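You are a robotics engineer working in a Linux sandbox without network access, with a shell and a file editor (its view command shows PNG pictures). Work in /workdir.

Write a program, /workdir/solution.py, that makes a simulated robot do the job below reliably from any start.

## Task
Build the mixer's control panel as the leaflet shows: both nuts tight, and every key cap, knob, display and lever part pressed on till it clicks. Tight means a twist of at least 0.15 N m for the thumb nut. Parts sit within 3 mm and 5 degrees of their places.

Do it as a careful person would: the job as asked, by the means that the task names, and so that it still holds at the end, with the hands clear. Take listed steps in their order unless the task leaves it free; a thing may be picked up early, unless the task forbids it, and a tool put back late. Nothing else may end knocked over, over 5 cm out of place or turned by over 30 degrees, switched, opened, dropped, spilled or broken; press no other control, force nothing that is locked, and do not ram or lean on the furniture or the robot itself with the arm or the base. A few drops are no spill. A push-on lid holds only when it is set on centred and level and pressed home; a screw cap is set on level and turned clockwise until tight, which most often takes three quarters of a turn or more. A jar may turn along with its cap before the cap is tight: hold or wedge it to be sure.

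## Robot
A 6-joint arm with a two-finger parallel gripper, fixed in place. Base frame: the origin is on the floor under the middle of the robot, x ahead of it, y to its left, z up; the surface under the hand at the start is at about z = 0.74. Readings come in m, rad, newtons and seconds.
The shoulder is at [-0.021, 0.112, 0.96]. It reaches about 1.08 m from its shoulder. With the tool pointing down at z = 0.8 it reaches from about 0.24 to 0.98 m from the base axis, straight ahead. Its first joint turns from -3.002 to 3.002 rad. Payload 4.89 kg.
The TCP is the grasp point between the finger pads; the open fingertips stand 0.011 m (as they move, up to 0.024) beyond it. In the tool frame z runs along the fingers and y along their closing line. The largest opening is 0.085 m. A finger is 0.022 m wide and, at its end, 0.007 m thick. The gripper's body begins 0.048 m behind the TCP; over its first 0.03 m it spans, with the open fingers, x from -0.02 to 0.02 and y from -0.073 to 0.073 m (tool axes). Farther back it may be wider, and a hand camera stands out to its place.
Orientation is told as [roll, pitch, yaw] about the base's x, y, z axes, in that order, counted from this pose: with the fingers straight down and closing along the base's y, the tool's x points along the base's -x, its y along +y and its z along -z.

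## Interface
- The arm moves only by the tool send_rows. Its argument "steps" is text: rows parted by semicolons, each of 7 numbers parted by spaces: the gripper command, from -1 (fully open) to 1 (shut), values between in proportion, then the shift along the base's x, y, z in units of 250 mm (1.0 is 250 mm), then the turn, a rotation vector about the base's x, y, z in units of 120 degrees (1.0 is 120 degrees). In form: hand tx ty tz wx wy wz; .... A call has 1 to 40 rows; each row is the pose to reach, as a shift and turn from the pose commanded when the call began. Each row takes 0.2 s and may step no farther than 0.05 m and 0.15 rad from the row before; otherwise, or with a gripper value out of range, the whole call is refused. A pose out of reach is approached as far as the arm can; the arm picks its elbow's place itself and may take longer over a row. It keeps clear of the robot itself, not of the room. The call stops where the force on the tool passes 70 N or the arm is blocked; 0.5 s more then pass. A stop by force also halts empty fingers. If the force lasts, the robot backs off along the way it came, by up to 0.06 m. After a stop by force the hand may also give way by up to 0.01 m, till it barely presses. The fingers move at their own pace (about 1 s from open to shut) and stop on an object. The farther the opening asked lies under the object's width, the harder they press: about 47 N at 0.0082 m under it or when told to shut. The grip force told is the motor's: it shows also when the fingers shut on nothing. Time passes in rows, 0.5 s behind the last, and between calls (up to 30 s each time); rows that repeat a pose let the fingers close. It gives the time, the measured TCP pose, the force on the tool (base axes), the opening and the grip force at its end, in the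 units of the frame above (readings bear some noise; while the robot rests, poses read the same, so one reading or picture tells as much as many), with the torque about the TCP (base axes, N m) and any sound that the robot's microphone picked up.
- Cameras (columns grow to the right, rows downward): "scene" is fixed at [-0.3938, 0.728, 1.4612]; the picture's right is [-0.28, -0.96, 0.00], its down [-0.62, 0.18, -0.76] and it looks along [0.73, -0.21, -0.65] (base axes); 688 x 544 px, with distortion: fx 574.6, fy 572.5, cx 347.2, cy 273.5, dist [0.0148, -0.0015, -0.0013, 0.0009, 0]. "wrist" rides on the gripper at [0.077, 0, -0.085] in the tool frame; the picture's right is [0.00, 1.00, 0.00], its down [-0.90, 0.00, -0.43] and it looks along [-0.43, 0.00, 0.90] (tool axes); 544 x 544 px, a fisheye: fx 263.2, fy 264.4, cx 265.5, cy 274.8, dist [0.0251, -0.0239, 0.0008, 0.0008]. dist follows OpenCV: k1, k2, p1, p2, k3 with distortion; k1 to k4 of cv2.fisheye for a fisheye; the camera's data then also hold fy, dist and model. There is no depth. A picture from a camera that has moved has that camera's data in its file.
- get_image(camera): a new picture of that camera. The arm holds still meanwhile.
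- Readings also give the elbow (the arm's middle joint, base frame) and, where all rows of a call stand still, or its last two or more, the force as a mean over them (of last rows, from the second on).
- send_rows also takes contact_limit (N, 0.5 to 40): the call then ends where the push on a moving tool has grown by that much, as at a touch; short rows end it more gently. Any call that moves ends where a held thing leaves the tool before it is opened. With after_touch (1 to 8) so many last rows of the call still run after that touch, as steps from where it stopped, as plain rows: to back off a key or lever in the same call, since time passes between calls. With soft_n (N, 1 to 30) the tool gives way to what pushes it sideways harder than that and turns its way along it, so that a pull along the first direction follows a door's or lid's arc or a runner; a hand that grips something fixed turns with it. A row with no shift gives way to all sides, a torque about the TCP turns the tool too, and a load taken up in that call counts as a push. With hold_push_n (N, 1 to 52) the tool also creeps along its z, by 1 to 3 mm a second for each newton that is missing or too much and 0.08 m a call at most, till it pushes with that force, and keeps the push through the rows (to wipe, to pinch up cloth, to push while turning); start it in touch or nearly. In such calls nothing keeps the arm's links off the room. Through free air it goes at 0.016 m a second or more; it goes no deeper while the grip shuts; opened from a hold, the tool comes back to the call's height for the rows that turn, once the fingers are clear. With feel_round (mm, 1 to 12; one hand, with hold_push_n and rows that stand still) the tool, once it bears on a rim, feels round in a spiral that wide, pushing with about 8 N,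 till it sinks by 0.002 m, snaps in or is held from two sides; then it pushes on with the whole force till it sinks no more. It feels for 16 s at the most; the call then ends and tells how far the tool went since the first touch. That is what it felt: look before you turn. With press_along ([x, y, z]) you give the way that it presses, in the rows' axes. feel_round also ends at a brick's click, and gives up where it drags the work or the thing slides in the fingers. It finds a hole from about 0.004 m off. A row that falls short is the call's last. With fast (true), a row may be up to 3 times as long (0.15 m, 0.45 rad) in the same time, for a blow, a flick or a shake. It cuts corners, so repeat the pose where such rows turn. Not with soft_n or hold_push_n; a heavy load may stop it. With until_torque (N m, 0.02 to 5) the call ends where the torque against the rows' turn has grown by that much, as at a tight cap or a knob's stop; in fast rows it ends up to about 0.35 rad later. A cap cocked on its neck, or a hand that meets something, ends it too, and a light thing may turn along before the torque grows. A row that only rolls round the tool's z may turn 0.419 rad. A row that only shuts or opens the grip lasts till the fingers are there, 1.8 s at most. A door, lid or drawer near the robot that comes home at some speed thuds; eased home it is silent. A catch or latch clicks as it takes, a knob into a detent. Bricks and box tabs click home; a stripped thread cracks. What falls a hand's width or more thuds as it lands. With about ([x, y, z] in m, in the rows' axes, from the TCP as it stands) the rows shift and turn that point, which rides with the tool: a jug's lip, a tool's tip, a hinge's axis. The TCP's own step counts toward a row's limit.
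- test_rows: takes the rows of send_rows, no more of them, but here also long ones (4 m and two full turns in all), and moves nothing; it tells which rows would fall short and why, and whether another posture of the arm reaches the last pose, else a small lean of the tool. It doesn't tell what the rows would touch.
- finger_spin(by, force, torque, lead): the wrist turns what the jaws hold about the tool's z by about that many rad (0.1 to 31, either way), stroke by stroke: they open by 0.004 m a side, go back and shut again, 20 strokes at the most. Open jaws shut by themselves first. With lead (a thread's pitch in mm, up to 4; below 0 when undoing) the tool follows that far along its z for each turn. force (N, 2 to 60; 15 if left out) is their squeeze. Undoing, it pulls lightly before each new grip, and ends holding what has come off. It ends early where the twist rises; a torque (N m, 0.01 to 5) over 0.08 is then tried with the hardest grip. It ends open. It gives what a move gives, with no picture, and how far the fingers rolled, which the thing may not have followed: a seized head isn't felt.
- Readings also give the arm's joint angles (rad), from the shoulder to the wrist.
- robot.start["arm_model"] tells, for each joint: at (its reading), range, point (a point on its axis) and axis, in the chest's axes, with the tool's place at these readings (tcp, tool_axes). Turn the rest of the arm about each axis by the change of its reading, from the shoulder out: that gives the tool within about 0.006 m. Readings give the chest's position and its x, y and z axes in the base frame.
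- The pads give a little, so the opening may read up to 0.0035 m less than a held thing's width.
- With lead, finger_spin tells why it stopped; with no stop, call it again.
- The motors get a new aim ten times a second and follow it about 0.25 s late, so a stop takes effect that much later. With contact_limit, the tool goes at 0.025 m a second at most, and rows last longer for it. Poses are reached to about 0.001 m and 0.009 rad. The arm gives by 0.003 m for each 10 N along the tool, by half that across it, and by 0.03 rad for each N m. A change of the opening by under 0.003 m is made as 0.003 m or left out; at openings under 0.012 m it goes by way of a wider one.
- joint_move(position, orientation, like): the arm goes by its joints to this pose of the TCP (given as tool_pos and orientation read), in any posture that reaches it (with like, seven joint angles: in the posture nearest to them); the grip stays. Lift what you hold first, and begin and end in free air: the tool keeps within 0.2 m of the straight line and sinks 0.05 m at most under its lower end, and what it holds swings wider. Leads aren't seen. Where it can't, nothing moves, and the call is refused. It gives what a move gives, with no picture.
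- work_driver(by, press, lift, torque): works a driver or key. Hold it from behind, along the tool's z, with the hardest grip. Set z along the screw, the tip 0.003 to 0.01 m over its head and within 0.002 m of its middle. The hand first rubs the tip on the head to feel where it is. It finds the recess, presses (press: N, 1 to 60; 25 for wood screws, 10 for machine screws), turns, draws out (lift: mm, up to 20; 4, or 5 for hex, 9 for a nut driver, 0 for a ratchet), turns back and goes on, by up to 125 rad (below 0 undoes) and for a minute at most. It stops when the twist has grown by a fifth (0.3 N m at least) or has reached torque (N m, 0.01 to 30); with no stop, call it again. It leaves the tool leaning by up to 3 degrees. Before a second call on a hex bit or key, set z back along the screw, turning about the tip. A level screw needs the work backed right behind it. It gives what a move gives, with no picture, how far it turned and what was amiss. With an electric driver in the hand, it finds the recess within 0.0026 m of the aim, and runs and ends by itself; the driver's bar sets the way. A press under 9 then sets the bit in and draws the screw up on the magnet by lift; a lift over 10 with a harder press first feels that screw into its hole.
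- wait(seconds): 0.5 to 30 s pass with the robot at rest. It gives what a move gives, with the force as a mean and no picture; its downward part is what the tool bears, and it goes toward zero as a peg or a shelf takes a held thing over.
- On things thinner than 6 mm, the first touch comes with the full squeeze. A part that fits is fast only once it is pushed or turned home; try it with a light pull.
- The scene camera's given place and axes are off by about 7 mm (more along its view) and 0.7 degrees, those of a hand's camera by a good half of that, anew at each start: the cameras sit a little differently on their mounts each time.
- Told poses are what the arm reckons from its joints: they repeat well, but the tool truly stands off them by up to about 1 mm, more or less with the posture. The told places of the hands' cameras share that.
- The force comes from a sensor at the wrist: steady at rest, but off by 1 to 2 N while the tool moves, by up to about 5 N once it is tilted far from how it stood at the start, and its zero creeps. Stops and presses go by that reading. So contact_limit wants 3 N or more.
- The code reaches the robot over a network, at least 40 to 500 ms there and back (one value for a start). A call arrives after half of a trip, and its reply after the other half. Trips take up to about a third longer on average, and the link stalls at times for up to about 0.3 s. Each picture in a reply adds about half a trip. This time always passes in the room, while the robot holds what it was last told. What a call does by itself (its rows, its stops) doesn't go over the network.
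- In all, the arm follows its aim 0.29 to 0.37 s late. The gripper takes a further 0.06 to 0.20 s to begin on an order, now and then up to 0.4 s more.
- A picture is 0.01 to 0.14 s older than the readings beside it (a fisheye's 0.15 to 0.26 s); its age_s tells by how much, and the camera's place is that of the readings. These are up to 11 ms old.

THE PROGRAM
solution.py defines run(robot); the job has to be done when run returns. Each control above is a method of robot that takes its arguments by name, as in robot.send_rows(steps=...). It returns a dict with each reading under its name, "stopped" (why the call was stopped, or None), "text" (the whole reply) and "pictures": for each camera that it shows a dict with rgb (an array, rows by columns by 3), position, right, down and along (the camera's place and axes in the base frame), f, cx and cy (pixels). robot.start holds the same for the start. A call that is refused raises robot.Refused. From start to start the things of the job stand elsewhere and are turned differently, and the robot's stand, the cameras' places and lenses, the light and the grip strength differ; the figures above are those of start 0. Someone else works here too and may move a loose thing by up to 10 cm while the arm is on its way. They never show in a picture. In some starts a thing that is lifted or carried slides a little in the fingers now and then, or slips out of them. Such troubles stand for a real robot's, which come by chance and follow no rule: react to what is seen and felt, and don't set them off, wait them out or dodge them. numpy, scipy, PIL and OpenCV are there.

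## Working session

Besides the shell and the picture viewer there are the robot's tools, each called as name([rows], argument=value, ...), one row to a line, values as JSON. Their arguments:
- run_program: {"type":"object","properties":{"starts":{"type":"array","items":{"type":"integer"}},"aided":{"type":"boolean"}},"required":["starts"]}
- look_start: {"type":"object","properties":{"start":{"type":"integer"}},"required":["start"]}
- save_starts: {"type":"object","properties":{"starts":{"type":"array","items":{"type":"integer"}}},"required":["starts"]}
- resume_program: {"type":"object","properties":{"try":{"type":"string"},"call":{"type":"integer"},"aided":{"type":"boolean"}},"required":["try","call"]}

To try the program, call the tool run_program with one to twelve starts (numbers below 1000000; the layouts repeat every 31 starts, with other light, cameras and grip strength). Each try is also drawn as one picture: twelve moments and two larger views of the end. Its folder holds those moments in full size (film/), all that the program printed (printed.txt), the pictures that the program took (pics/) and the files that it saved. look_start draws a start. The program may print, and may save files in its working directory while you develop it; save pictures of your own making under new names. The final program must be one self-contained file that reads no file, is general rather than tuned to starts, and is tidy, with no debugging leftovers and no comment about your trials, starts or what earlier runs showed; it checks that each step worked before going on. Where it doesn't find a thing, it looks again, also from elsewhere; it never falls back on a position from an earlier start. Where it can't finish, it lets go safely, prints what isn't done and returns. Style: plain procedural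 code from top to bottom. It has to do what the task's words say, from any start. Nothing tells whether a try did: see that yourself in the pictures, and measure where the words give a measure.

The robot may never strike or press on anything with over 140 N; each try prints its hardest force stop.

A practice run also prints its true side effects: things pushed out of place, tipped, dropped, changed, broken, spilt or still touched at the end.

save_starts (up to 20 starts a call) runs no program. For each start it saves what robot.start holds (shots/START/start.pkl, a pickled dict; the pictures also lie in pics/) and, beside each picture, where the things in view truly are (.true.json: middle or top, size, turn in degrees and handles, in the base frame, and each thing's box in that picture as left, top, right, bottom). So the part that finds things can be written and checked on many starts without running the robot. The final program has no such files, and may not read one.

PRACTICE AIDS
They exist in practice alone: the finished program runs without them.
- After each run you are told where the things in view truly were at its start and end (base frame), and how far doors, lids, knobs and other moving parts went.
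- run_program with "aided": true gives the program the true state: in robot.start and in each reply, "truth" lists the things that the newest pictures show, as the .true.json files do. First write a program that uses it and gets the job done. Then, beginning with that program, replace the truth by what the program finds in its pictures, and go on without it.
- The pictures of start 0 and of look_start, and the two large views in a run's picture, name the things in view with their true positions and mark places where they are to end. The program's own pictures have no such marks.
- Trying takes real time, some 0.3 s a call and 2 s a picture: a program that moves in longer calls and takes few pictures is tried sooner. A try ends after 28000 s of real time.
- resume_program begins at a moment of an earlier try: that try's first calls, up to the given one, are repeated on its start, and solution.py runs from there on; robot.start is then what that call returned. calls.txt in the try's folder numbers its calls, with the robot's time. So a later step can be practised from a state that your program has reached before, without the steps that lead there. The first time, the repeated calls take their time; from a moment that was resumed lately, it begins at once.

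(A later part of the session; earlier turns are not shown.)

```bash
cd /workdir; cat src/f_look.py src/e_plan.py
```

```text
# ------------------------------------------------------------------ keeping track of things

# The poses that overlook the table: distance from the shoulder, lean and bearing.
SURVEY = [(620, 0, 15), (620, 0, 45), (620, 0, 75), (860, 15, 80), (860, 15, 57), (860, 15, 34), (860, 15, 11)]
SURVEYED_MIDDLE, SURVEYED_HALF = (480, 640), 480  # the square that they cover


def polar(radius, angle, height, lean=0):
    """A pose at a distance and bearing from the shoulder."""
    return at(*job.shoulder[:2] + radius * frame(at(yaw=angle))[:2, 0], height, angle, lean)


def swing_to(goal):
    """Goes to the goal's height, and then to the goal in an arc round the robot's body."""
    ends = [(apart(pose, job.shoulder), bearing(pose), *pose[3:]) for pose in (job.pose, goal)]
    go(*(at(*polar(*point[:2], goal[2])[:3], *point[2:]) for point in np.linspace(*ends, 6)), rest=2)


def forget(thing):
    job.loose = [other for other in job.loose if other is not thing]


def covers(thing, place, margin):
    """Whether a place lies within a margin of a part's footprint."""
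    return (np.abs(to_local(thing.place, place[:3])) < size_of(thing) / 2 + margin)[:2].all()


def is_same(known, seen):
    """Whether a part just seen is one that is known already."""
    kinds = {seen.kind, known.kind}
    if min(seen.fineness, known.fineness) > 0.9 and len(kinds) == 2 and kinds & HUES.keys():
        return apart(known.place, seen.place) < 12
    return covers(known, seen.place, 4) or apart(known.place, seen.place) < (20 if known.fineness < np.inf else 15)


def take_stock(view):
    """Brings the list of loose parts and the map of free table up to date with a picture.

    A part's fineness tells how well it has been seen; it is infinite once the part has been examined.
    """
    things, bare = spot(view)
    job.room = np.maximum(job.room, bare(job.spots))
    job.loose = [thing for thing in job.loose if bare(thing.place)[0] < 7]
    for seen in things:
        if apart(seen.place, job.shoulder) > 1170 or not -25 < bearing(seen.place) < 110:
            continue
        known = min(job.loose, key=lambda thing: apart(thing.place, seen.place), default=None)
        if known is None or not is_same(known, seen):
            known = SimpleNamespace(place=seen.place, fineness=0, votes={}, doubts=0)
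            job.loose.append(known)
        if seen.fineness > known.fineness:
            known.place, known.fineness = seen.place, seen.fineness
        weight = seen.fineness**3 * (1 if seen.kind in ("nut", "white") else 3)
        known.votes[seen.kind] = known.votes.get(seen.kind, 0) + weight
        if known.fineness < np.inf:
            known.kind = max(known.votes, key=known.votes.get)
            known.lie = LIES[known.kind][0]


def glance(pose):
    """Takes a picture from a pose."""
    if pose is None:
        raise RuntimeError("a place can't be looked at")
    travel(pose)
    return shoot()


def look(pose):
    """Takes a picture from a pose and notes the loose parts in it."""
    view = glance(pose)
    take_stock(view)
    return view


def search(views, solids, turns=np.arange(0, 360, 3.0), slack=(4, 4), mount_spread=at()):
    """Finds a large thing anywhere on the table."""
    flat = [s for s in solids if len(solids) < 4 or np.ptp(s.corners[:, 0]) > 15 or s.shade > 0]
    places = sweep(views, flat, at(*SURVEYED_MIDDLE, job.table), SURVEYED_HALF, turns)
    rival = next(place for place in places if abs(wrap(place[3] - places[0][3])) > 20)
    mount, found = job.mount, []
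    for place in (places[0], rival):
        job.mount = mount
        place = fit(views, solids, scan(views, solids, [place], slack, 2), at(9, 9, 0, 3), (6, 4))
        place = fit(views, solids, place, at(9, 9, 3 * mount_spread.any(), 3), (5, 3, 2), mount_spread)
        found.append((support(views, solids, place), place, job.mount))
    dbg("search", *[np.r_[f[0], f[1][:4]] for f in found])
    share, place, fitted_mount = max(found, key=lambda entry: entry[0])
    job.mount = fitted_mount if share > 0.6 else mount
    return place if share > 0.6 else None


def survey():
    """Looks over the whole table from above and finds all that is on it."""
    for slew in (0, 9, -9):
        views = []
        for radius, lean, angle in SURVEY:
            pose = polar(radius, angle + slew, 1070, lean)
            if job.leaflet is None:
                swing_to(pose)
            else:
                travel(pose)
            views.append(shoot())
        rest = [masked(view) for view in views]
        panel = search(rest, panel_solids(), mount_spread=job.mount_doubt)
        if panel is None:
            continue
        job.panel, job.table = panel, panel[2]
        rest = [masked(view, corners_of(panel_solids()[:1], job.panel)) for view in views]
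        if job.leaflet is None:
            job.bench = search(rest, SHAPES["bench"], np.arange(-75, -14, 1.0))
            if job.bench is None:
                continue
            job.leaflet = search(rest, SHAPES["leaflet"], np.arange(-100, 10, 2.0), (60, 4))
        wanted = not job.plate_on and not job.held
        job.plate = search(rest, SHAPES["plate"]) if wanted else None
        if job.leaflet is not None and (job.plate is not None or not wanted):
            for thing in job.loose:
                thing.fineness, thing.doubts, thing.votes = 0, 0, {thing.kind: 0.1}
            for view in views:
                take_stock(view)
            dbg("survey", job.panel, job.mount, *["%s%d,%d" % (t.kind, *t.place[:2]) for t in job.loose])
            return views
    raise LookupError("the chassis, the face plate or the leaflet can't be found")


def calibrate():
    """Learns how the camera sits on the hand from views of the chassis from all sides, near and far."""
    views = survey()
    balls, boxes = hand_balls(job.opening), obstacles()
    for slew, lean, side in ((-120, 0, 0), (-60, -25, 0), (0, 22, 0), (0, 0, -22), (50, 0, 22), (110, 0, 0)):
        pose = at(*job.panel[:2], job.table + 165, bearing(job.panel) + slew, lean, side)
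        pose[:3] -= frame(pose) @ DOWN @ [50, 0, 0] - 165 * np.r_[frame(pose)[:2, 2], 0]
        if clearance(pose, balls, boxes, 30) > 20:
            views.append(look(pose))
    solids = SHAPES["chassis"]
    job.panel = fit(views, solids, job.panel, at(4, 4, 2, 1), (6, 4, 2.5, 1.5), job.mount_doubt)
    dbg("calibrated", len(views), job.panel, job.mount, support(views[7:], solids, job.panel))
    if support(views[7:], solids, job.panel) < 0.8 or abs(job.panel[2] - job.table) > 4:
        raise RuntimeError("the views of the chassis don't agree")
    job.table, job.mount_doubt = job.panel[2], at()


def follow(views, solids, place, spread=at(4, 4, 0, 2)):
    """Where a large thing stands now; if it has gone from its place, the table is looked over anew."""
    views = [masked(view) for view in views]
    for span, yaws in ((4, [0]), (24, range(-12, 13, 2))):
        now = scan(views, solids, [place + at(yaw=yaw) for yaw in yaws], (span, span), 2)
        now = fit(views, solids, now, spread)
        dbg("follow", compose(inverse(place), now)[[0, 1, 3]], support(views, solids, now))
        if support(views, solids, now) > 0.65:
            return now
    survey()
    raise RuntimeError("the chassis or the face plate has been moved")


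def fallen_plate(near):
    """Finds the face plate after a fall, which may have left it aslant on other things; None if it isn't there."""
    views = [glance(viewpoint(at(*near[:2], job.table + 90), 200, slew)) for slew in (-60, 60)]
    found = []
    for height in range(0, 61, 12):
        place = sweep(views, SHAPES["plate"], at(*near[:2], job.table + height), 150, np.arange(0, 360, 3.0))[0]
        for reaches in ((9, 7, 5), (6, 4, 2.5, 2)):
            place = fit(views, SHAPES["plate"], place, at(9, 9, 9, 3, 4, 4), reaches)
        found.append((support(views, SHAPES["plate"], place), place))
    share, place = max(found, key=lambda entry: entry[0])
    dbg("fallen plate", place, *[f[0] for f in found])
    return place if share > 0.6 else None


def readings(views, place, kind, lie, span):
    """The ways in which a part of this kind and lie, near this place, may explain the pictures."""
    part = SimpleNamespace(kind=kind, lie=lie)
    solids, period = shape_of(part), period_of(part)
    yaws = range(0, period, 6 if size_of(part)[:2].max() > 40 else 9) if period > 15 else [0]
    rough = scan(views, solids, [place + at(yaw=yaw) for yaw in yaws], (span, span))
    for yaw in (0, 180)[:1 + (period == 360)]:
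        place = fit(views, solids, rough + at(yaw=yaw), at(2, 2, 0, 6 * (period > 15)), (3, 2, 1.5))
        mouths = [evidence(views, s, place) for s in solids if s.edges == "mouth" and len(views) > 1] or [0]
        share = support(views, [s for s in solids if s.edges != "mouth"], place)
        score = share + 0.25 * sum(mouths) / len(mouths)**0.5
        yield SimpleNamespace(kind=kind, lie=lie, place=place, share=share, score=score)


def examine(thing, kind):
    """Looks closely at a loose part to make sure what it is and exactly how it lies.

    Once a part of the wanted kind has fallen or gone missing, it also looks from four sides and reckons with any lie.
    """
    pose = viewpoint(thing.place, 175, (0, 70, -70)[thing.doubts], thing)
    thing.doubts += 1
    views = [] if pose is None else [look(pose)]
    if not views or all(other is not thing for other in job.loose):
        return False
    guesses, span = {(thing.kind, thing.lie)}, 7 if size_of(thing)[:2].max() < 40 else 12
    if kind in job.fallen and (thing.kind == kind or not {kind, thing.kind} & HUES.keys()):
        poses = [viewpoint(thing.place, 140, slew, thing, 120) for slew in (-130, -45, 45, 130)]
        views += [glance(pose) for pose in poses if pose is not None]
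        rivals = [other for other, _, _ in STEPS[len(job.fitted):] if not {kind, other} & HUES.keys()]
        guesses = {(other, LIES[other][0]) for other in rivals} | {(kind, lie) for lie in LIES[kind]}
        span = 14
    views = [masked(view, large_things()) for view in views]
    found = [reading for guess in sorted(guesses) for reading in readings(views, thing.place, *guess, span)]
    found.sort(key=lambda reading: -reading.score - 0.06 * (reading.kind == thing.kind))
    dbg("examine", thing.kind, len(views), found[0].place, *["%s%d %.2f %.2f |" % (r.kind, r.lie, r.share, r.score) for r in found[:3]])
    if found[0].share < 0.5:
        thing.fineness = 0
        return False
    thing.kind, thing.lie, thing.place = found[0].kind, found[0].lie, found[0].place
    thing.fineness, thing.doubts = np.inf, thing.doubts - 1
    job.loose = [other for other in job.loose if other is thing or not covers(thing, other.place, 7)]
    for view in views:
        take_stock(masked(view, corners_of(shape_of(thing), thing.place)))
    return True


def look_round_panel():
    """Looks at the table along the chassis's four walls, which hide what lies close to them."""
    for x, y, yaw in ((-75, -105, 90), (75, -105, 90), (165, 0, 180), (75, 105, 270), (-75, 105, 270), (-165, 0, 0)):
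        target = compose(job.panel, at(x, y, 0, yaw))
        pose = viewpoint(target, 190, np.clip(wrap(target[3] - bearing(target)), -130, 130))
        if pose is not None:
            look(pose)


def find(kind):
    """A loose part of this kind, looked at closely; searches anew if none is known."""
    near = job.fallen.get(kind, job.shoulder)
    for search_anew in (survey, look_round_panel, survey, None):
        for _ in range(20):
            wanted = [thing for thing in job.loose if thing.kind == kind and thing.doubts < 3]
            unsure = [thing for thing in job.loose
                      if thing.fineness < np.inf and not thing.doubts and thing.kind not in HUES]
            if not wanted and not unsure:
                break
            thing = min(wanted or unsure, key=lambda thing: 1000 * thing.doubts + apart(thing.place, near))
            if examine(thing, kind) and thing.kind == kind:
                return thing
        if search_anew:
            job.fallen[kind] = near
            search_anew()
    raise LookupError("no %s part can be found" % kind)


# ------------------------------------------------------------------ looking at the panel


def panel_views():
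    """Two pictures of the whole panel from above, taken from the same two places each time."""
    yaw = min((-90, 90), key=lambda yaw: abs(wrap(job.panel[3] + yaw - bearing(job.panel) + 10)))
    job.opening, views = 30, []
    for x in sorted((-55, 55), key=lambda x: apart(to_base(job.panel, [x, 0, 0]), job.pose)):
        pose = compose(compose(job.panel, at(x, 0, RIM + 205, yaw)), at(-10, 0, 0) - at(*DOWN @ CAMERA_AT))
        views.append((x, glance(pose)))
    views = [view for _, view in sorted(views, key=lambda entry: entry[0])]
    job.panel = follow(views, panel_solids(), job.panel)
    return views


def changes(before, now, grid):
    """Where two pictures of the panel differ on a grid in its axes, and where they show the face plate behind."""
    old, seen = flatten(before, to_base(job.reference.panel, grid))
    new, still = flatten(now, to_base(job.panel, grid))
    eye = to_local(job.panel, camera(now)[1])
    background = eye + (grid - eye) * (eye[2] - RIM) / (eye[2] - grid[0, 0, 2])
    on_plate = (seen * still > 0) & (np.abs(background[..., :2]) < [143, 83]).all(2)
    old, new = (np.log(cv2.GaussianBlur(image, (0, 0), 1.2).clip(0) + 25) for image in (old, new))
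    change = np.abs(new - old - np.median((new - old)[on_plate], axis=0)).max(2) * (seen * still > 0)
    return cv2.morphologyEx(np.uint8(change > 0.16), cv2.MORPH_CLOSE, disc(9)), on_plate


def newcomer(views):
    """Points in what has come onto the face plate since the last step was done, at the height of its middle."""
    best = 0, None
    for height in range(42, 79, 3):
        grid = level_grid((0, 0), 175, 1, height)
        (left, on_plate), (right, also) = (changes(*pair, grid) for pair in zip(job.reference.views, views))
        both = cv2.morphologyEx(left & right, cv2.MORPH_OPEN, disc(7))
        for outline in hulls(both):
            inside = filled([outline], both) & both
            size = np.sum(inside & on_plate & also)
            agreement = inside.sum() / np.sum((left | right) & cv2.dilate(inside, disc(21)))
            if size > 130 and agreement * size**0.2 > best[0]:
                best = agreement * size**0.2, to_base(job.panel, grid[inside > 0])
    dbg("newcomer", best[0], best[1] is not None and to_local(job.panel, best[1]).mean(0), best[1] is not None and len(best[1]))
    return best[1]


# ------------------------------------------------------------------ where the arm can go

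UPPER_ARM, FOREARM = 425, 392
CARRYING_STEP = 22  # the length of a row with something in the hand


def wrist_joints(pose, slack):
    """Points along the wrist at this pose of the hand; None where the arm can't take the pose with ease."""
    axes = frame(pose) @ DOWN
    last = pose[:3] - 242 * axes[:, 2]
    aside = frame(at(yaw=bearing(last) - np.degrees(np.arcsin(134 / max(apart(last, job.shoulder), 134)))))[:, 1]
    link = np.cross(axes[:, 2], aside)
    link /= np.linalg.norm(link)
    roll = np.degrees(np.arctan2(np.cross(-link, axes[:, 0]) @ axes[:, 2], -link @ axes[:, 0]))
    joints = np.array([last, *(last - 100 * link - offset * aside for offset in (0, 70, 134, 170))])
    reach = np.linalg.norm(joints[3] - job.shoulder)
    if not 260 < reach < UPPER_ARM + FOREARM - 9 + slack or abs(roll) > 170 + slack:
        return None
    bend = np.arccos((UPPER_ARM**2 + reach**2 - FOREARM**2) / (2 * UPPER_ARM * reach))
    leans_back = np.degrees(np.arcsin((joints[3, 2] - job.shoulder[2]) / reach) + bend) - 90
    return joints if leans_back < 5 + slack else None


def hand_balls(opening):
    """Balls that fill the hand, as x, y, z and radius in the axes of its pose."""
    gap, tip = opening / 2, reach_of_tips(opening)
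    balls = [(0, 0, -70, 30), (83, 0, -99, 30), (-45, 0, -105, 32), *((0, 0, z, 50) for z in (-115, -165, -205))]
    for side in (1, -1):
        balls += [(x, side * (gap + 3.5), tip - z, 4) for x in (-8, 0, 8) for z in (4, 11)]
        balls += [(x, side * (gap + 7), tip - z, 7.5) for x in (-5, 5) for z in (21, 33)]
        balls += [(0, side * (gap + 15), tip - 55, 21), (0, side * (gap / 2 + 32), -50, 21)]
    return np.array(balls) * [-1, 1, -1, 1]


def load_balls():
    """The same for what the hand holds."""
    if not job.held:
        return np.empty((0, 4))
    ticks = [np.linspace(low, high, int((high - low) / 25) + 2) for low, high in zip(*extent(SHAPES[job.held.kind]))]
    return np.pad(np.vstack([to_base(place, list(product(*ticks))) for place in held_places()]), ((0, 0), (0, 1)))


def obstacles(ignored=None):
    """Boxes round all that stands on the table: their middles, axes and half sizes."""
    bodies = [(job.panel, [s]) for s in panel_solids()]
    bodies += [(thing.place, shape_of(thing)) for thing in job.loose if thing is not ignored]
    bodies += [(compose(job.leaflet, at(roll=60)), [solid(0, 154, -150, 3, 430, 320)])]
    if job.plate is not None and job.plate is not ignored:
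        bodies += [(job.plate, [s]) for s in (SHAPES["plate"][0], *HANDLES)]
    boxes = [(to_base(place, np.mean(extent(solids), 0)), frame(place), np.ptp(extent(solids), axis=0) / 2)
             for place, solids in bodies]
    return [np.array(column) for column in zip(*boxes)]


def gaps(points, boxes):
    """How far each point is from the nearest box."""
    middles, axes, halves = boxes
    beyond = np.abs(np.einsum("pbi,bij->pbj", points[:, None] - middles, axes)) - halves
    return (np.linalg.norm(np.maximum(beyond, 0), axis=2) + np.minimum(beyond.max(2), 0)).min(1)


def clearance(pose, balls, boxes, floor, slack=0):
    """The least gap between the arm and the boxes; far below 0 where the pose is too low or out of reach."""
    joints = wrist_joints(pose, slack)
    if joints is None:
        return -100
    points, radii = np.vstack([to_base(pose, balls[:, :3]), joints]), np.r_[balls[:, 3], np.full(len(joints), 65)]
    return (gaps(points, boxes) - radii).min() if (points[:, 2] - radii).min() > job.table + floor else -100


def room_to_rise(pose, balls, boxes, floor):
    """The least clearance at a pose and at the one from which the hand comes down to it."""
    room = clearance(pose, balls, boxes, floor)
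    return min(room, clearance(raised(pose, 50), balls, boxes, floor)) if room > 0 else room


def pulled_in(pose, distance):
    """The same pose nearer to the shoulder."""
    return pose - at(*distance * frame(at(yaw=bearing(pose)))[:, 0])


def travel(goal):
    """Rises as far as it takes to pass over everything, goes across and comes down to the goal."""
    balls, boxes = np.vstack([hand_balls(max(job.opening, job.width)), load_balls()]), obstacles()
    for rise, pull in sorted(product((0, 15, 30, 50, 80, 130, 200), (0, 100, 220)), key=sum):
        level = min(job.pose[2], goal[2]) + rise
        start, end = (pulled_in(raised(pose, max(level - pose[2], 0)), pull) for pose in (job.pose, goal))
        legs = between([job.pose, start], 15) + between([goal, end], 15) if pull else []
        if all(clearance(pose, balls, boxes, 30, 4) > 8 for pose in [start, *between([start, end], 15)]) \
                and all(clearance(pose, balls, boxes, 20, 4) > 0 for pose in legs):
            return go(start, end, goal, rest=2, step=CARRYING_STEP if job.held else 45)
    raise RuntimeError("there is no clear way for the arm")


def viewpoint(target, height=170, slew=0, ignored=None, stand_off=50):
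    """A pose from which the camera has a close and open view of a point, if there is one."""
    balls, boxes = np.vstack([hand_balls(job.opening), load_balls()]), obstacles(ignored)
    choices = product(np.add(height, (0, 50, 120)), np.add(stand_off, (0, 50, 100, 160, 230)),
                      (0, 15, 30), range(-120, 121, 30))
    for up, back, lean, swing in sorted(choices, key=lambda c: c[0] + 2 * c[1] + c[2] + abs(c[3]) / 2):
        pose = at(yaw=bearing(target) + slew + swing, pitch=lean)
        eye = target[:3] + frame(at(yaw=pose[3])) @ [-back, 0, up]
        pose[:3] = eye - frame(pose) @ DOWN @ CAMERA_AT
        sight = np.linspace(target[:3] + [0, 0, 12], eye, 25)[2:]
        if np.degrees(np.arctan2(back, up)) < lean + 24 and clearance(pose, balls, boxes, 30) > 10 \
                and gaps(sight, boxes).min() > 5:
            return pose
    return None


# ------------------------------------------------------------------ choosing grasps

PLATE_POINTS = np.array(list(product(range(-140, 141, 10), range(-80, 81, 10), [3])))


def hand_at(tips, yaw, lean, opening):
    """The pose that has the middle of the fingertips at a point."""
    return compose(at(*tips, yaw, lean), at(z=reach_of_tips(opening)))


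def pinch(yaw, lean, width, floor=3.5, shift=0):
    """The hand's pose, from the middle of a thing's footprint, that takes it low down."""
    dip = 11 * np.sin(np.radians(lean))
    return hand_at(frame(at(yaw=yaw)) @ [dip + shift, 0, floor + abs(dip)], yaw, lean, width)


def best_grasp(thing, choices, boxes, lie):
    """Of (cost, turn of the thing, pose on it, width, spare opening), the one that is best for cost and room."""
    best = None
    for cost, spin, hold, width, spare in sorted(choices, key=lambda choice: choice[0]):
        if best is None or 8 - cost > best.score:
            pose, opening = compose(thing.place + at(yaw=spin), hold), min(width + spare, 85)
            room = room_to_rise(pose, hand_balls(opening), boxes, 1)
            score = min(room, 8) - cost - abs(wrap(pose[3] - bearing(pose))) / 200
            if room > 0.5 and (best is None or score > best.score):
                held = compose(inverse(hold), resting(thing.kind, thing.lie))
                best = SimpleNamespace(pose=pose, opening=opening, score=score,
                                       held=SimpleNamespace(kind=thing.kind, place=held, width=width, lie=lie))
    return best


def working_grasp(thing, boxes):
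    """A grasp that takes the job on: from straight above, or a slant one that gives the part a quarter turn."""
    length, width, _ = size_of(thing)
    holds = [(0, pinch(0, 0, width))]
    if thing.lie:
        holds = []
        for cost, (yaw, lean) in zip((0, 0, 2, 2), ((180, 42), (0, -48), (180, 35), (0, -55))):
            corner = 11 * frame(at(pitch=abs(lean)))[:, 0]
            holds.append((cost, hand_at(corner + [1.5 - length / 2, 0, 3], yaw, lean, width)))
    choices = [(cost + (13 - spare) / 3, spin, hold, width, spare)
               for cost, hold in holds for spare in (13, 7) for spin in range(0, 360, period_of(thing))]
    return best_grasp(thing, choices, boxes, max(thing.lie - 1, 0))


def fetching_grasp(thing, boxes):
    """Any grasp that gets a part out of a far or tight place; a long one may also be taken by its ends."""
    period, choices = period_of(thing), []
    for yaw in range(0, max(period, 90), 90):
        width = size_of(thing)[1 - yaw // 90 % 2]
        body = at(*np.mean(extent(shape_of(thing)[:1]), 0)[:2] * (width < 40))
        ways = product(range(0, 360, period), (0, 12, -12, 22, -22, 32, -32, 42, -42, 50, -50),
                       (0, -12, 12, -24, 24) if period > 15 and width < 40 else [0], (0, -5, 5), (13, 7))
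        choices += [(abs(lean) / 6 + abs(skew) / 4 + abs(shift) / 2 + (13 - spare) / 3 + 5 * (width > 40), spin + skew,
                     body + pinch(yaw, lean, width, shift=shift), width, spare + abs(skew) / 3)
                    for spin, lean, skew, shift, spare in ways]
    return best_grasp(thing, choices, boxes, thing.lie)


def rescuing_grasp(kind, points):
    """A grasp from above on a part that lies anyhow on the panel, given points in its middle level."""
    boxes, middle, choices = obstacles(), points.mean(0), []
    for yaw, rise, shift, spare in product(range(-90, 90, 15), (-6, -3, 0, 3), (0, -5, 5), (14, 7)):
        place = at(*middle, bearing(middle) + yaw + 5 * job.troubles)
        across = to_local(place, points)[:, 1]
        pose = compose(place, hand_at([shift, (across.min() + across.max()) / 2, rise], 0, 0, 20))
        width = max(np.ptp(across), 20)
        opening = min(width + spare, 85)
        pinched = list(product((-8, 8), np.linspace(-width / 2, width / 2, 7), [3 - reach_of_tips(20)], [3]))
        room = clearance(pose, np.vstack([hand_balls(opening), pinched]), boxes, 0)
        score = min(room, 3) - 9 * (room < 0.3) - rise / 2 - np.ptp(across) / 2 - abs(shift) / 4 + spare / 4
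        choices.append((score, opening, pose, place))
    _, opening, pose, place = max(choices, key=lambda choice: choice[0])
    held = SimpleNamespace(kind=kind, lie=0, place=compose(inverse(pose), raised(place, -10)), width=20)
    return SimpleNamespace(pose=pose, opening=opening, held=held)


def plate_grasp(plate, to_chassis=True):
    """A grasp on a handle's post that serves where the plate lies and, if asked, on the chassis.

    The pads need a long piece of the post to keep the plate level, and fingers that lean over the bar get less of it.
    The grasp comes with a shift over the chassis from which the camera sees well past the plate.
    """
    boxes, best = obstacles(job.plate), None
    for x, aside in product((-130, 130), (90, 45)):
        shift = at(-np.sign(x) * aside)
        goals = [raised(job.panel, RIM + 17), compose(raised(job.panel, RIM + 45), shift)] if to_chassis else []
        if goals and gaps(to_base(goals[1], PLATE_POINTS), boxes).min() < 15:
            continue
        for y, yaw, lean in product((15, -44), (-90, 90), range(-36, 37, 6)):
            over_bar = lean * yaw * y > 0
            hold = compose(at(x, y, 3), pinch(yaw, lean, 10, 2.5 - over_bar))
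            poses = [compose(place, hold) for place in (plate, *goals)]
            room = min(room_to_rise(pose, hand_balls(30), boxes, 1) for pose in poses)
            twist = abs(wrap(poses[-1][3] - bearing(poses[-1])))
            score = min(room, 8) + aside / 20 - abs(lean) / (1 if over_bar else 8) - abs(y) / 15 - twist / 100
            if room > 1 and (best is None or score > best.score):
                held = SimpleNamespace(kind="plate", place=inverse(hold), width=10, hold=hold)
                best = SimpleNamespace(pose=poses[0], opening=30, held=held, shift=shift, score=score)
    return best


def plate_resting_place():
    """A place on free table, near where it first lay, for the held face plate to be taken from anew."""
    boxes, balls = obstacles(), hand_balls(30)
    shifts = [at(x, y, 0, yaw) for x, y in product(range(-120, 121, 30), repeat=2) for yaw in range(-90, 91, 15)]
    for place in job.plate_home + sorted(shifts, key=np.linalg.norm):
        points, pose = to_base(place, PLATE_POINTS), compose(place, inverse(job.held.place))
        if inside_bench(points).min() > 0 and room_to_rise(pose, balls, boxes, -4) > 3 \
                and gaps(points, boxes).min() > 10 and plate_grasp(place):
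            return place
    raise RuntimeError("there is no free place on the table")


def resting_place(avoided):
    """The nearest place on bare table where the held part can be set down and taken up well, and the pose for it."""
    boxes, balls, size = obstacles(), hand_balls(job.width + 12), size_of(job.held)[:2].max() / 2
    hold = compose(resting(job.held.kind, job.held.lie), inverse(job.held.place))
    free = job.spots[(job.room > size + 20) & (gaps(job.spots, boxes) > size + 22)]
    for point in sorted(free, key=lambda point: apart(point, job.pose) - min(inside_bench(point), 120)):
        if all(apart(point, other) > 40 for other in avoided):
            for swing in sorted(range(-150, 151, 30), key=abs):
                place = at(*point[:2], job.table, bearing(point) + swing - hold[3])
                thing, pose = SimpleNamespace(kind=job.held.kind, lie=job.held.lie, place=place), compose(place, hold)
                if room_to_rise(pose, balls, boxes, -4) > 10 and working_grasp(thing, boxes):
                    return place, pose
    raise RuntimeError("there is no free place on the table")
```

```bash
cd /workdir; cat src/g_job.py
```

```text
# ------------------------------------------------------------------ handling


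def back_off(height=50):
    """Takes any push off the hand, then rises."""
    move(raised(job.pose, height), rest=2)


def take(grasp):
    """Shuts the fingers on a thing; tells whether it is as wide as it should be."""
    job.opening = grasp.opening
    travel(raised(grasp.pose, 50))
    go(raised(grasp.pose, 24))
    move(grasp.pose, contact_limit=6, step=5)
    if np.linalg.norm(job.pose[:3] - grasp.pose[:3]) > 3:
        raise RuntimeError("the fingers don't get round the thing")
    set_opening(0)
    dbg("took", grasp.held.kind, job.pose - grasp.pose, job.width)
    if job.width < 5:
        set_opening(grasp.opening)
        raise RuntimeError("the grasp missed")
    shift, expected = to_local(grasp.pose, job.pose[:3]), grasp.held.width
    job.held, job.hang = grasp.held, 0
    job.held.place, job.held.width = job.held.place - at(shift[0], 0, shift[2]), job.width
    return abs(job.width - expected) < 2.5


def release(spare=10):
    """Takes the push off the held thing and lets go; gives the place where it was left."""
    load = job.reply["wrist_force"][2]
    if load > 6:
        send([raised(job.pose, 0.3 * load)] * 2)
    held, job.held = job.held, None
    set_opening(job.width + spare)
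    return compose(job.pose, held.place)


def put_down(hold_is_sure=False):
    """Sets the held part down on the table."""
    held, tried = job.held, []
    job.hang = 0 if hold_is_sure else size_of(held).max() - 8
    while True:
        place, pose = resting_place(tried)
        look(raised(pose, 36 + job.hang))
        if gaps(place[None, :3], obstacles())[0] > size_of(held)[:2].max() / 2 + 15:
            break
        tried.append(place)
    go(raised(pose, 16 + job.hang), step=CARRYING_STEP)
    move(raised(pose, -8), contact_limit=3, step=1)
    dbg("put down", held.kind, held.lie, place, job.pose - pose)
    release(12)
    job.loose.append(SimpleNamespace(kind=held.kind, lie=held.lie, place=place,
                                     fineness=np.inf, votes={held.kind: 100}, doubts=0))
    back_off()


def put_plate_down():
    """Sets the held face plate down on the table."""
    job.hang = 30
    place = plate_resting_place()
    travel(raised(compose(place, inverse(job.held.place)), 50))
    plate_in_hand()
    pose = compose(place, inverse(job.held.place))
    go(raised(pose, 35), step=CARRYING_STEP)
    move(raised(pose, -5), contact_limit=8, step=1)
    release(20)
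    job.plate = place
    back_off()


def pick_up(kind):
    """Takes a part upright from above; one that lies far, tight or tipped over is first set down anew."""
    for _ in range(8):
        thing = find(kind)
        thing.doubts += 1
        boxes = obstacles(thing)
        working = working_grasp(thing, boxes)
        grasp = working or fetching_grasp(thing, boxes)
        if grasp is None:
            job.loose = [other for other in job.loose
                         if other.fineness == np.inf or not covers(thing, other.place, 40)]
            continue
        as_expected = take(grasp)
        forget(thing)
        go(raised(job.pose, 34), step=CARRYING_STEP)
        if working and as_expected and not thing.lie:
            return
        if not as_expected:
            job.fallen[kind], job.held.lie = job.pose, thing.lie
        put_down(as_expected)
    raise RuntimeError("the part can't be taken")


def recover():
    """Gets the hand clear and empty after something has gone wrong."""
    back_off(30 if job.pose[2] < job.table + 130 else 0)
    if not job.held:
        return
    kind = job.held.kind
    where = job.fallen[kind] = compose(job.pose, job.held.place)
    if job.width > 4:
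        job.held.width = job.width
        return put_plate_down() if kind == "plate" else put_down()
    job.held, job.opening = None, 30
    if kind == "plate":
        job.plate = fallen_plate(where)
    else:
        for slew in (0, 90):
            look(viewpoint(at(*where[:2], job.table + 45), 200, slew))
    dbg("LOST", kind, where, *["%s%d,%d" % (t.kind, *t.place[:2]) for t in job.loose if apart(t.place, where) < 150])


def clear_panel(kind):
    """Takes a part that has fallen on the panel, or sits askew on it, back to the table."""
    points = newcomer(panel_views())
    if points is not None:
        job.fallen[kind] = job.pose
        take(rescuing_grasp(kind, points))
        if not move(raised(job.pose, 25), contact_limit=12, step=5):
            release()
            raise RuntimeError("a part is stuck on the panel")
        put_down()
        job.loose[-1].fineness = 0


# ------------------------------------------------------------------ the steps

# The shifts with which the face plate is tried, one after the other, till its holes take the studs.
NUDGES = [at(), at(), at(y=0.8), at(y=-0.8), at(0.8), at(-0.8), at(yaw=0.4), at(yaw=-0.4),
          *(at(x, y) for x in (-1.1, 1.1) for y in (-1.1, 1.1))]


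def plate_in_hand():
    """Measures how the face plate hangs in the fingers."""
    view, pinched = shoot(), at(*inverse(job.held.place)[:2], 15)
    solids = moved(SHAPES["plate"], inverse(pinched))
    usual = compose(compose(view.pose, job.held.place), pinched)
    best = 0.5, usual
    slid = [at(0, 0, 0, *angles) for angles in product(range(-8, 9, 2), range(-6, 7, 2), range(-27, 28, 3))]
    for swings in ([at()], slid):
        if best[0] < 0.85:
            place = scan([view], solids, [compose(usual, swing) for swing in swings], (0, 5))
            for _ in range(2):
                place = fit([view], solids, place, at(1, 3, 3, 1.5, 2, 4), (6, 4, 2.5, 1.5))
            best = max(best, (support([view], solids, place), place), key=lambda entry: entry[0])
    job.held.place = compose(inverse(view.pose), compose(best[1], inverse(pinched)))
    dbg("plate in hand", job.held.place, best[0])


def check_plate_hold():
    """Measures the hold on the face plate and refuses one that has given way; each new try allows a little more."""
    plate_in_hand()
    if np.abs(compose(job.held.hold, job.held.place)[3:]).max() > 6 + job.troubles:
        raise RuntimeError("the face plate sags in the fingers")


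def over_chassis(height, shift=at()):
    """The hand's pose that holds the face plate at a height over the chassis's rim."""
    return compose(compose(raised(job.panel, RIM + height), shift), inverse(job.held.place))


def is_seated(plate):
    """Whether the face plate is down on the rim at both studs."""
    misses = to_local(job.panel, to_base(plate, [[*stud, 0] for stud in STUDS])) - [[*stud, RIM] for stud in STUDS]
    return np.abs(misses).max() < 3.5


def lower_plate(nudge):
    """Lowers the face plate over the studs, and lifts it again if it catches on one."""
    if job.pose[2] < over_chassis(17)[2]:
        go(raised(job.pose, over_chassis(23)[2] - job.pose[2]), rest=2, step=5)
        check_plate_hold()
    settle(over_chassis(19, nudge), 0.2)
    move(over_chassis(-2, nudge), contact_limit=5, step=1)
    dbg("lowered", job.pose - over_chassis(0), job.reply["wrist_force"], job.reply["moment"])
    plate_in_hand()
    dbg("plate on chassis", compose(inverse(job.panel), compose(job.pose, job.held.place)))
    return is_seated(compose(job.pose, job.held.place))


def pick_up_plate():
    """Takes the face plate; where it can't go straight to the chassis, it is first laid where it can."""
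    if job.plate is None:
        survey()
    spread = at(4, 4, 3, 2, 2, 2) if "plate" in job.fallen else at(4, 4, 0, 2)
    job.plate = follow([look(viewpoint(raised(job.plate, 35), 200))], SHAPES["plate"], job.plate, spread)
    if job.plate_home is None:
        job.plate_home = job.plate
    working = job.plate[2] < job.table + 6 and plate_grasp(job.plate)
    grasp = working or plate_grasp(job.plate, to_chassis=False)
    if grasp is None:
        raise RuntimeError("the face plate's handles are out of reach")
    job.opening, hold = grasp.opening, grasp.held.hold
    if working:
        places = compose(raised(job.panel, RIM + 80), grasp.shift), raised(job.panel, RIM + 45)
        job.panel = follow([look(compose(place, hold)) for place in places], SHAPES["chassis"], job.panel)
    job.plate = follow([look(raised(compose(job.plate, hold), 50))], SHAPES["plate"], job.plate, spread)
    grasp.pose = compose(job.plate, hold)
    if not take(grasp):
        release(20)
        raise RuntimeError("the fingers haven't caught the handle")
    job.plate = None
    go(raised(job.pose, 60), rest=2, step=20)
    check_plate_hold()
    if not working:
        raise RuntimeError("the face plate has to be taken anew")
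    return grasp


def fit_plate():
    """Lays the face plate over the studs and checks that it lies on the rim."""
    grasp = pick_up_plate()
    job.hang = 20
    travel(over_chassis(45, grasp.shift))
    job.hang = 0
    check_plate_hold()
    panel = follow([shoot()], SHAPES["chassis"], job.panel)
    if np.abs(compose(inverse(job.panel), panel)).max() > 2:
        job.panel = panel
    go(over_chassis(45), over_chassis(24), rest=2, step=20)
    check_plate_hold()
    if not any(lower_plate(nudge) for nudge in NUDGES):
        raise RuntimeError("the face plate doesn't go over the studs")
    job.plate = release(20)
    back_off()
    view = look(viewpoint(raised(job.panel, 60), 170))
    job.plate = fit([view], SHAPES["plate"], job.plate, at(3, 3, 4, 1, 3, 3), (6, 4, 2.5, 1.5))
    dbg("plate lies", compose(inverse(job.panel), job.plate), support([view], SHAPES["plate"], job.plate))
    if not is_seated(job.plate) or support([view], SHAPES["plate"], job.plate) < 0.6:
        job.fallen["plate"] = job.plate
        raise RuntimeError("the face plate doesn't lie on the chassis's rim")
    job.plate, job.plate_on = None, True
    job.reference = SimpleNamespace(views=panel_views(), panel=job.panel)


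def seating_pose(seat):
    """The hand's pose that has the held part in a seat."""
    return compose(compose(job.panel, seat), inverse(job.held.place))


def ease_of(pose):
    """How well the arm can come down to a pose on the panel: with room, and with its wrist little turned."""
    room = min(clearance(raised(pose, up), hand_balls(job.width), obstacles(), 0) for up in (40, 60))
    return min(room, 0) - abs(wrap(pose[3] - bearing(pose) + 10)) / 100


def line_up(seat, top):
    """Brings the held part just over its post; gives the hand's pose with the part seated."""
    above = top - seat[2]
    seat = max((seat, seat + at(yaw=180)), key=lambda seat: ease_of(seating_pose(seat)))
    high = glance(raised(seating_pose(seat), above + 30))
    job.panel = follow([high], panel_solids(), job.panel)
    go(raised(seating_pose(seat), above + 12), rest=2)
    low = shoot()
    job.panel = follow([high, low], panel_solids(), job.panel)
    if has_slid([high, SimpleNamespace(**{**vars(high), "image": low.image})]):
        raise RuntimeError("the part has slid in the fingers")
    return seating_pose(seat)


def has_slid(views):
    """Whether pictures with different backgrounds clearly show the held part away from where it was gripped."""
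    solids, usual = SHAPES[job.held.kind], compose(views[0].pose, job.held.place)
    places = [fit(views, solids, scan(views, solids, [usual], (span, 0), 0.5), at(0.5), (2, 1.5)) for span in (1, 9)]
    near, far = (support(views, solids, place) for place in places)
    dbg("in hand", [round(compose(inverse(usual), p)[0], 1) for p in places], near, far, job.width)
    return near < 0.25 or (apart(places[1], usual) > 2.5 and far > near + 0.25)


def set_on(pose, above):
    """Lowers the held part till it bears, and feels for the way on if it stands on top of its post."""
    job.sounds = ""
    move(raised(pose, -2), contact_limit=3, step=1)
    dbg("touch", job.pose - pose, job.reply["wrist_force"], job.sounds.split())
    if job.pose[2] - pose[2] > above - 3:
        send([job.pose] * 5, hold_push_n=10, feel_round=3)
        dbg("felt", job.pose - pose, job.reply["wrist_force"], job.sounds.split(), job.reply["stopped"])
    if job.pose[2] - pose[2] > above - 1.5 and not clicked():
        raise RuntimeError("the part doesn't go onto its post")


def clicked():
    """Whether the part has been heard to snap on, and not to come off since."""
    return job.sounds.rfind("snap") > job.sounds.rfind("pop")


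def push(forces):
    """Pushes with one force after the other till the part clicks."""
    for force in forces:
        if not clicked():
            send([job.pose] * 8, hold_push_n=force)
            dbg("push", force, job.pose, job.reply["wrist_force"], job.sounds.split())


def press_home(kind, seat):
    """Pushes the part on till it clicks: in the grip, and then from above with shut fingertips."""
    push((16, 24, 31))
    release()
    if not clicked():
        back_off(40)
        job.opening = 0
        top = hand_at(to_base(job.panel, seat[:3] + [0, 0, extent(SHAPES[kind])[1][2]]), job.pose[3], 0, 0)
        go(raised(top, 40), raised(top, 12), rest=5)
        move(raised(top, -2), contact_limit=4, step=1)
        push((30, 40, 50))


def screw_home():
    """Spins the nut down; tells whether it came tight."""
    job.held = None
    for _ in range(7):
        note(job.robot.finger_spin(by=12, force=15, torque=0.22, lead=1.0))
        dbg("spin", job.pose, job.reply["stopped"], job.reply.get("fingers rolled"), job.reply["moment"], job.sounds.split())
        job.opening = job.width
        if "rose to the torque" in job.reply["text"]:
            return True
    return False


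def sits_in_place(views, kind, seat):
    """Whether the pictures show a part in its seat."""
    place = fit(views, SHAPES[kind], compose(job.panel, seat), at(1, 1, 4, 3), (4, 3, 2))
    miss = compose(inverse(compose(job.panel, seat)), place)
    dbg("SEATED", kind, miss[:4], support(views, SHAPES[kind], place), job.sounds.split())
    return support(views, SHAPES[kind], place) > 0.5 and (np.abs(miss[:3]) < [3, 3, 4.5]).all()


def fit_part(kind, seat, top):
    """Fetches a part, makes it fast on its post and checks that it sits there."""
    if 0 < job.troubles < 6:
        clear_panel(kind)
    pick_up(kind)
    set_on(line_up(seat, top), top - seat[2])
    tight = kind == "nut" and screw_home()
    if kind != "nut":
        press_home(kind, seat)
    back_off(25 + max(extent(SHAPES[kind])[1][2], 15))
    if not tight and not clicked():
        raise RuntimeError("the part isn't fast")
    views = panel_views()
    if not sits_in_place(views, kind, seat):
        raise RuntimeError("the part isn't in its place")
    job.fitted.append((kind, seat))
    job.reference = SimpleNamespace(views=views, panel=job.panel)


def attempt(step, *details):
    """Does a step, and begins it anew from an empty hand where it goes wrong."""
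    for troubles in range(9):
        job.troubles = troubles
        try:
            if troubles:
                recover()
            return step(*details)
        except (RuntimeError, job.robot.Refused) as trouble:
            dbg("TROUBLE", trouble)
            reason = trouble
    raise LookupError(reason)


def give_up(reason):
    """Lets go of what the hand holds where it is safe, and says what isn't done."""
    try:
        recover()
    except (RuntimeError, LookupError, job.robot.Refused):
        if job.held:
            move(raised(job.pose, job.table - job.pose[2]), contact_limit=5, step=5)
            release()
    left = ["face plate"] * (not job.plate_on) + [kind for kind, _, _ in STEPS[len(job.fitted):]]
    print("Stopped because %s. Not fitted: %s." % (reason, ", ".join(left)))


def run(robot):
    """Learns the camera's mount, lays the face plate on, and then fits the parts one by one."""
    job.robot, job.sounds, job.opening, job.table = robot, "", 30, 740.0
    job.shoulder = 1000 * (np.array(robot.start["arm_model"]["point"][0]) + robot.start["chest position"])
    job.mount, job.mount_doubt = at(), at(4, 4, 4, 0.5, 0.5, 0.5)
    job.held, job.leaflet, job.plate_home, job.plate_on = None, None, None, False
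    job.fitted, job.loose, job.fallen = [], [], {}
    job.spots = np.array([polar(radius, angle, job.table + 20)[:3]
                          for radius in range(480, 861, 20) for angle in range(8, 88, 2)])
    job.room = np.zeros(len(job.spots))  # how much bare table has been seen round each of these spots
    note(robot.start)
    try:
        attempt(calibrate)
        attempt(fit_plate)
        for step in STEPS:
            attempt(fit_part, *step)
    except LookupError as reason:
        give_up(reason)
    back_off(80)
```

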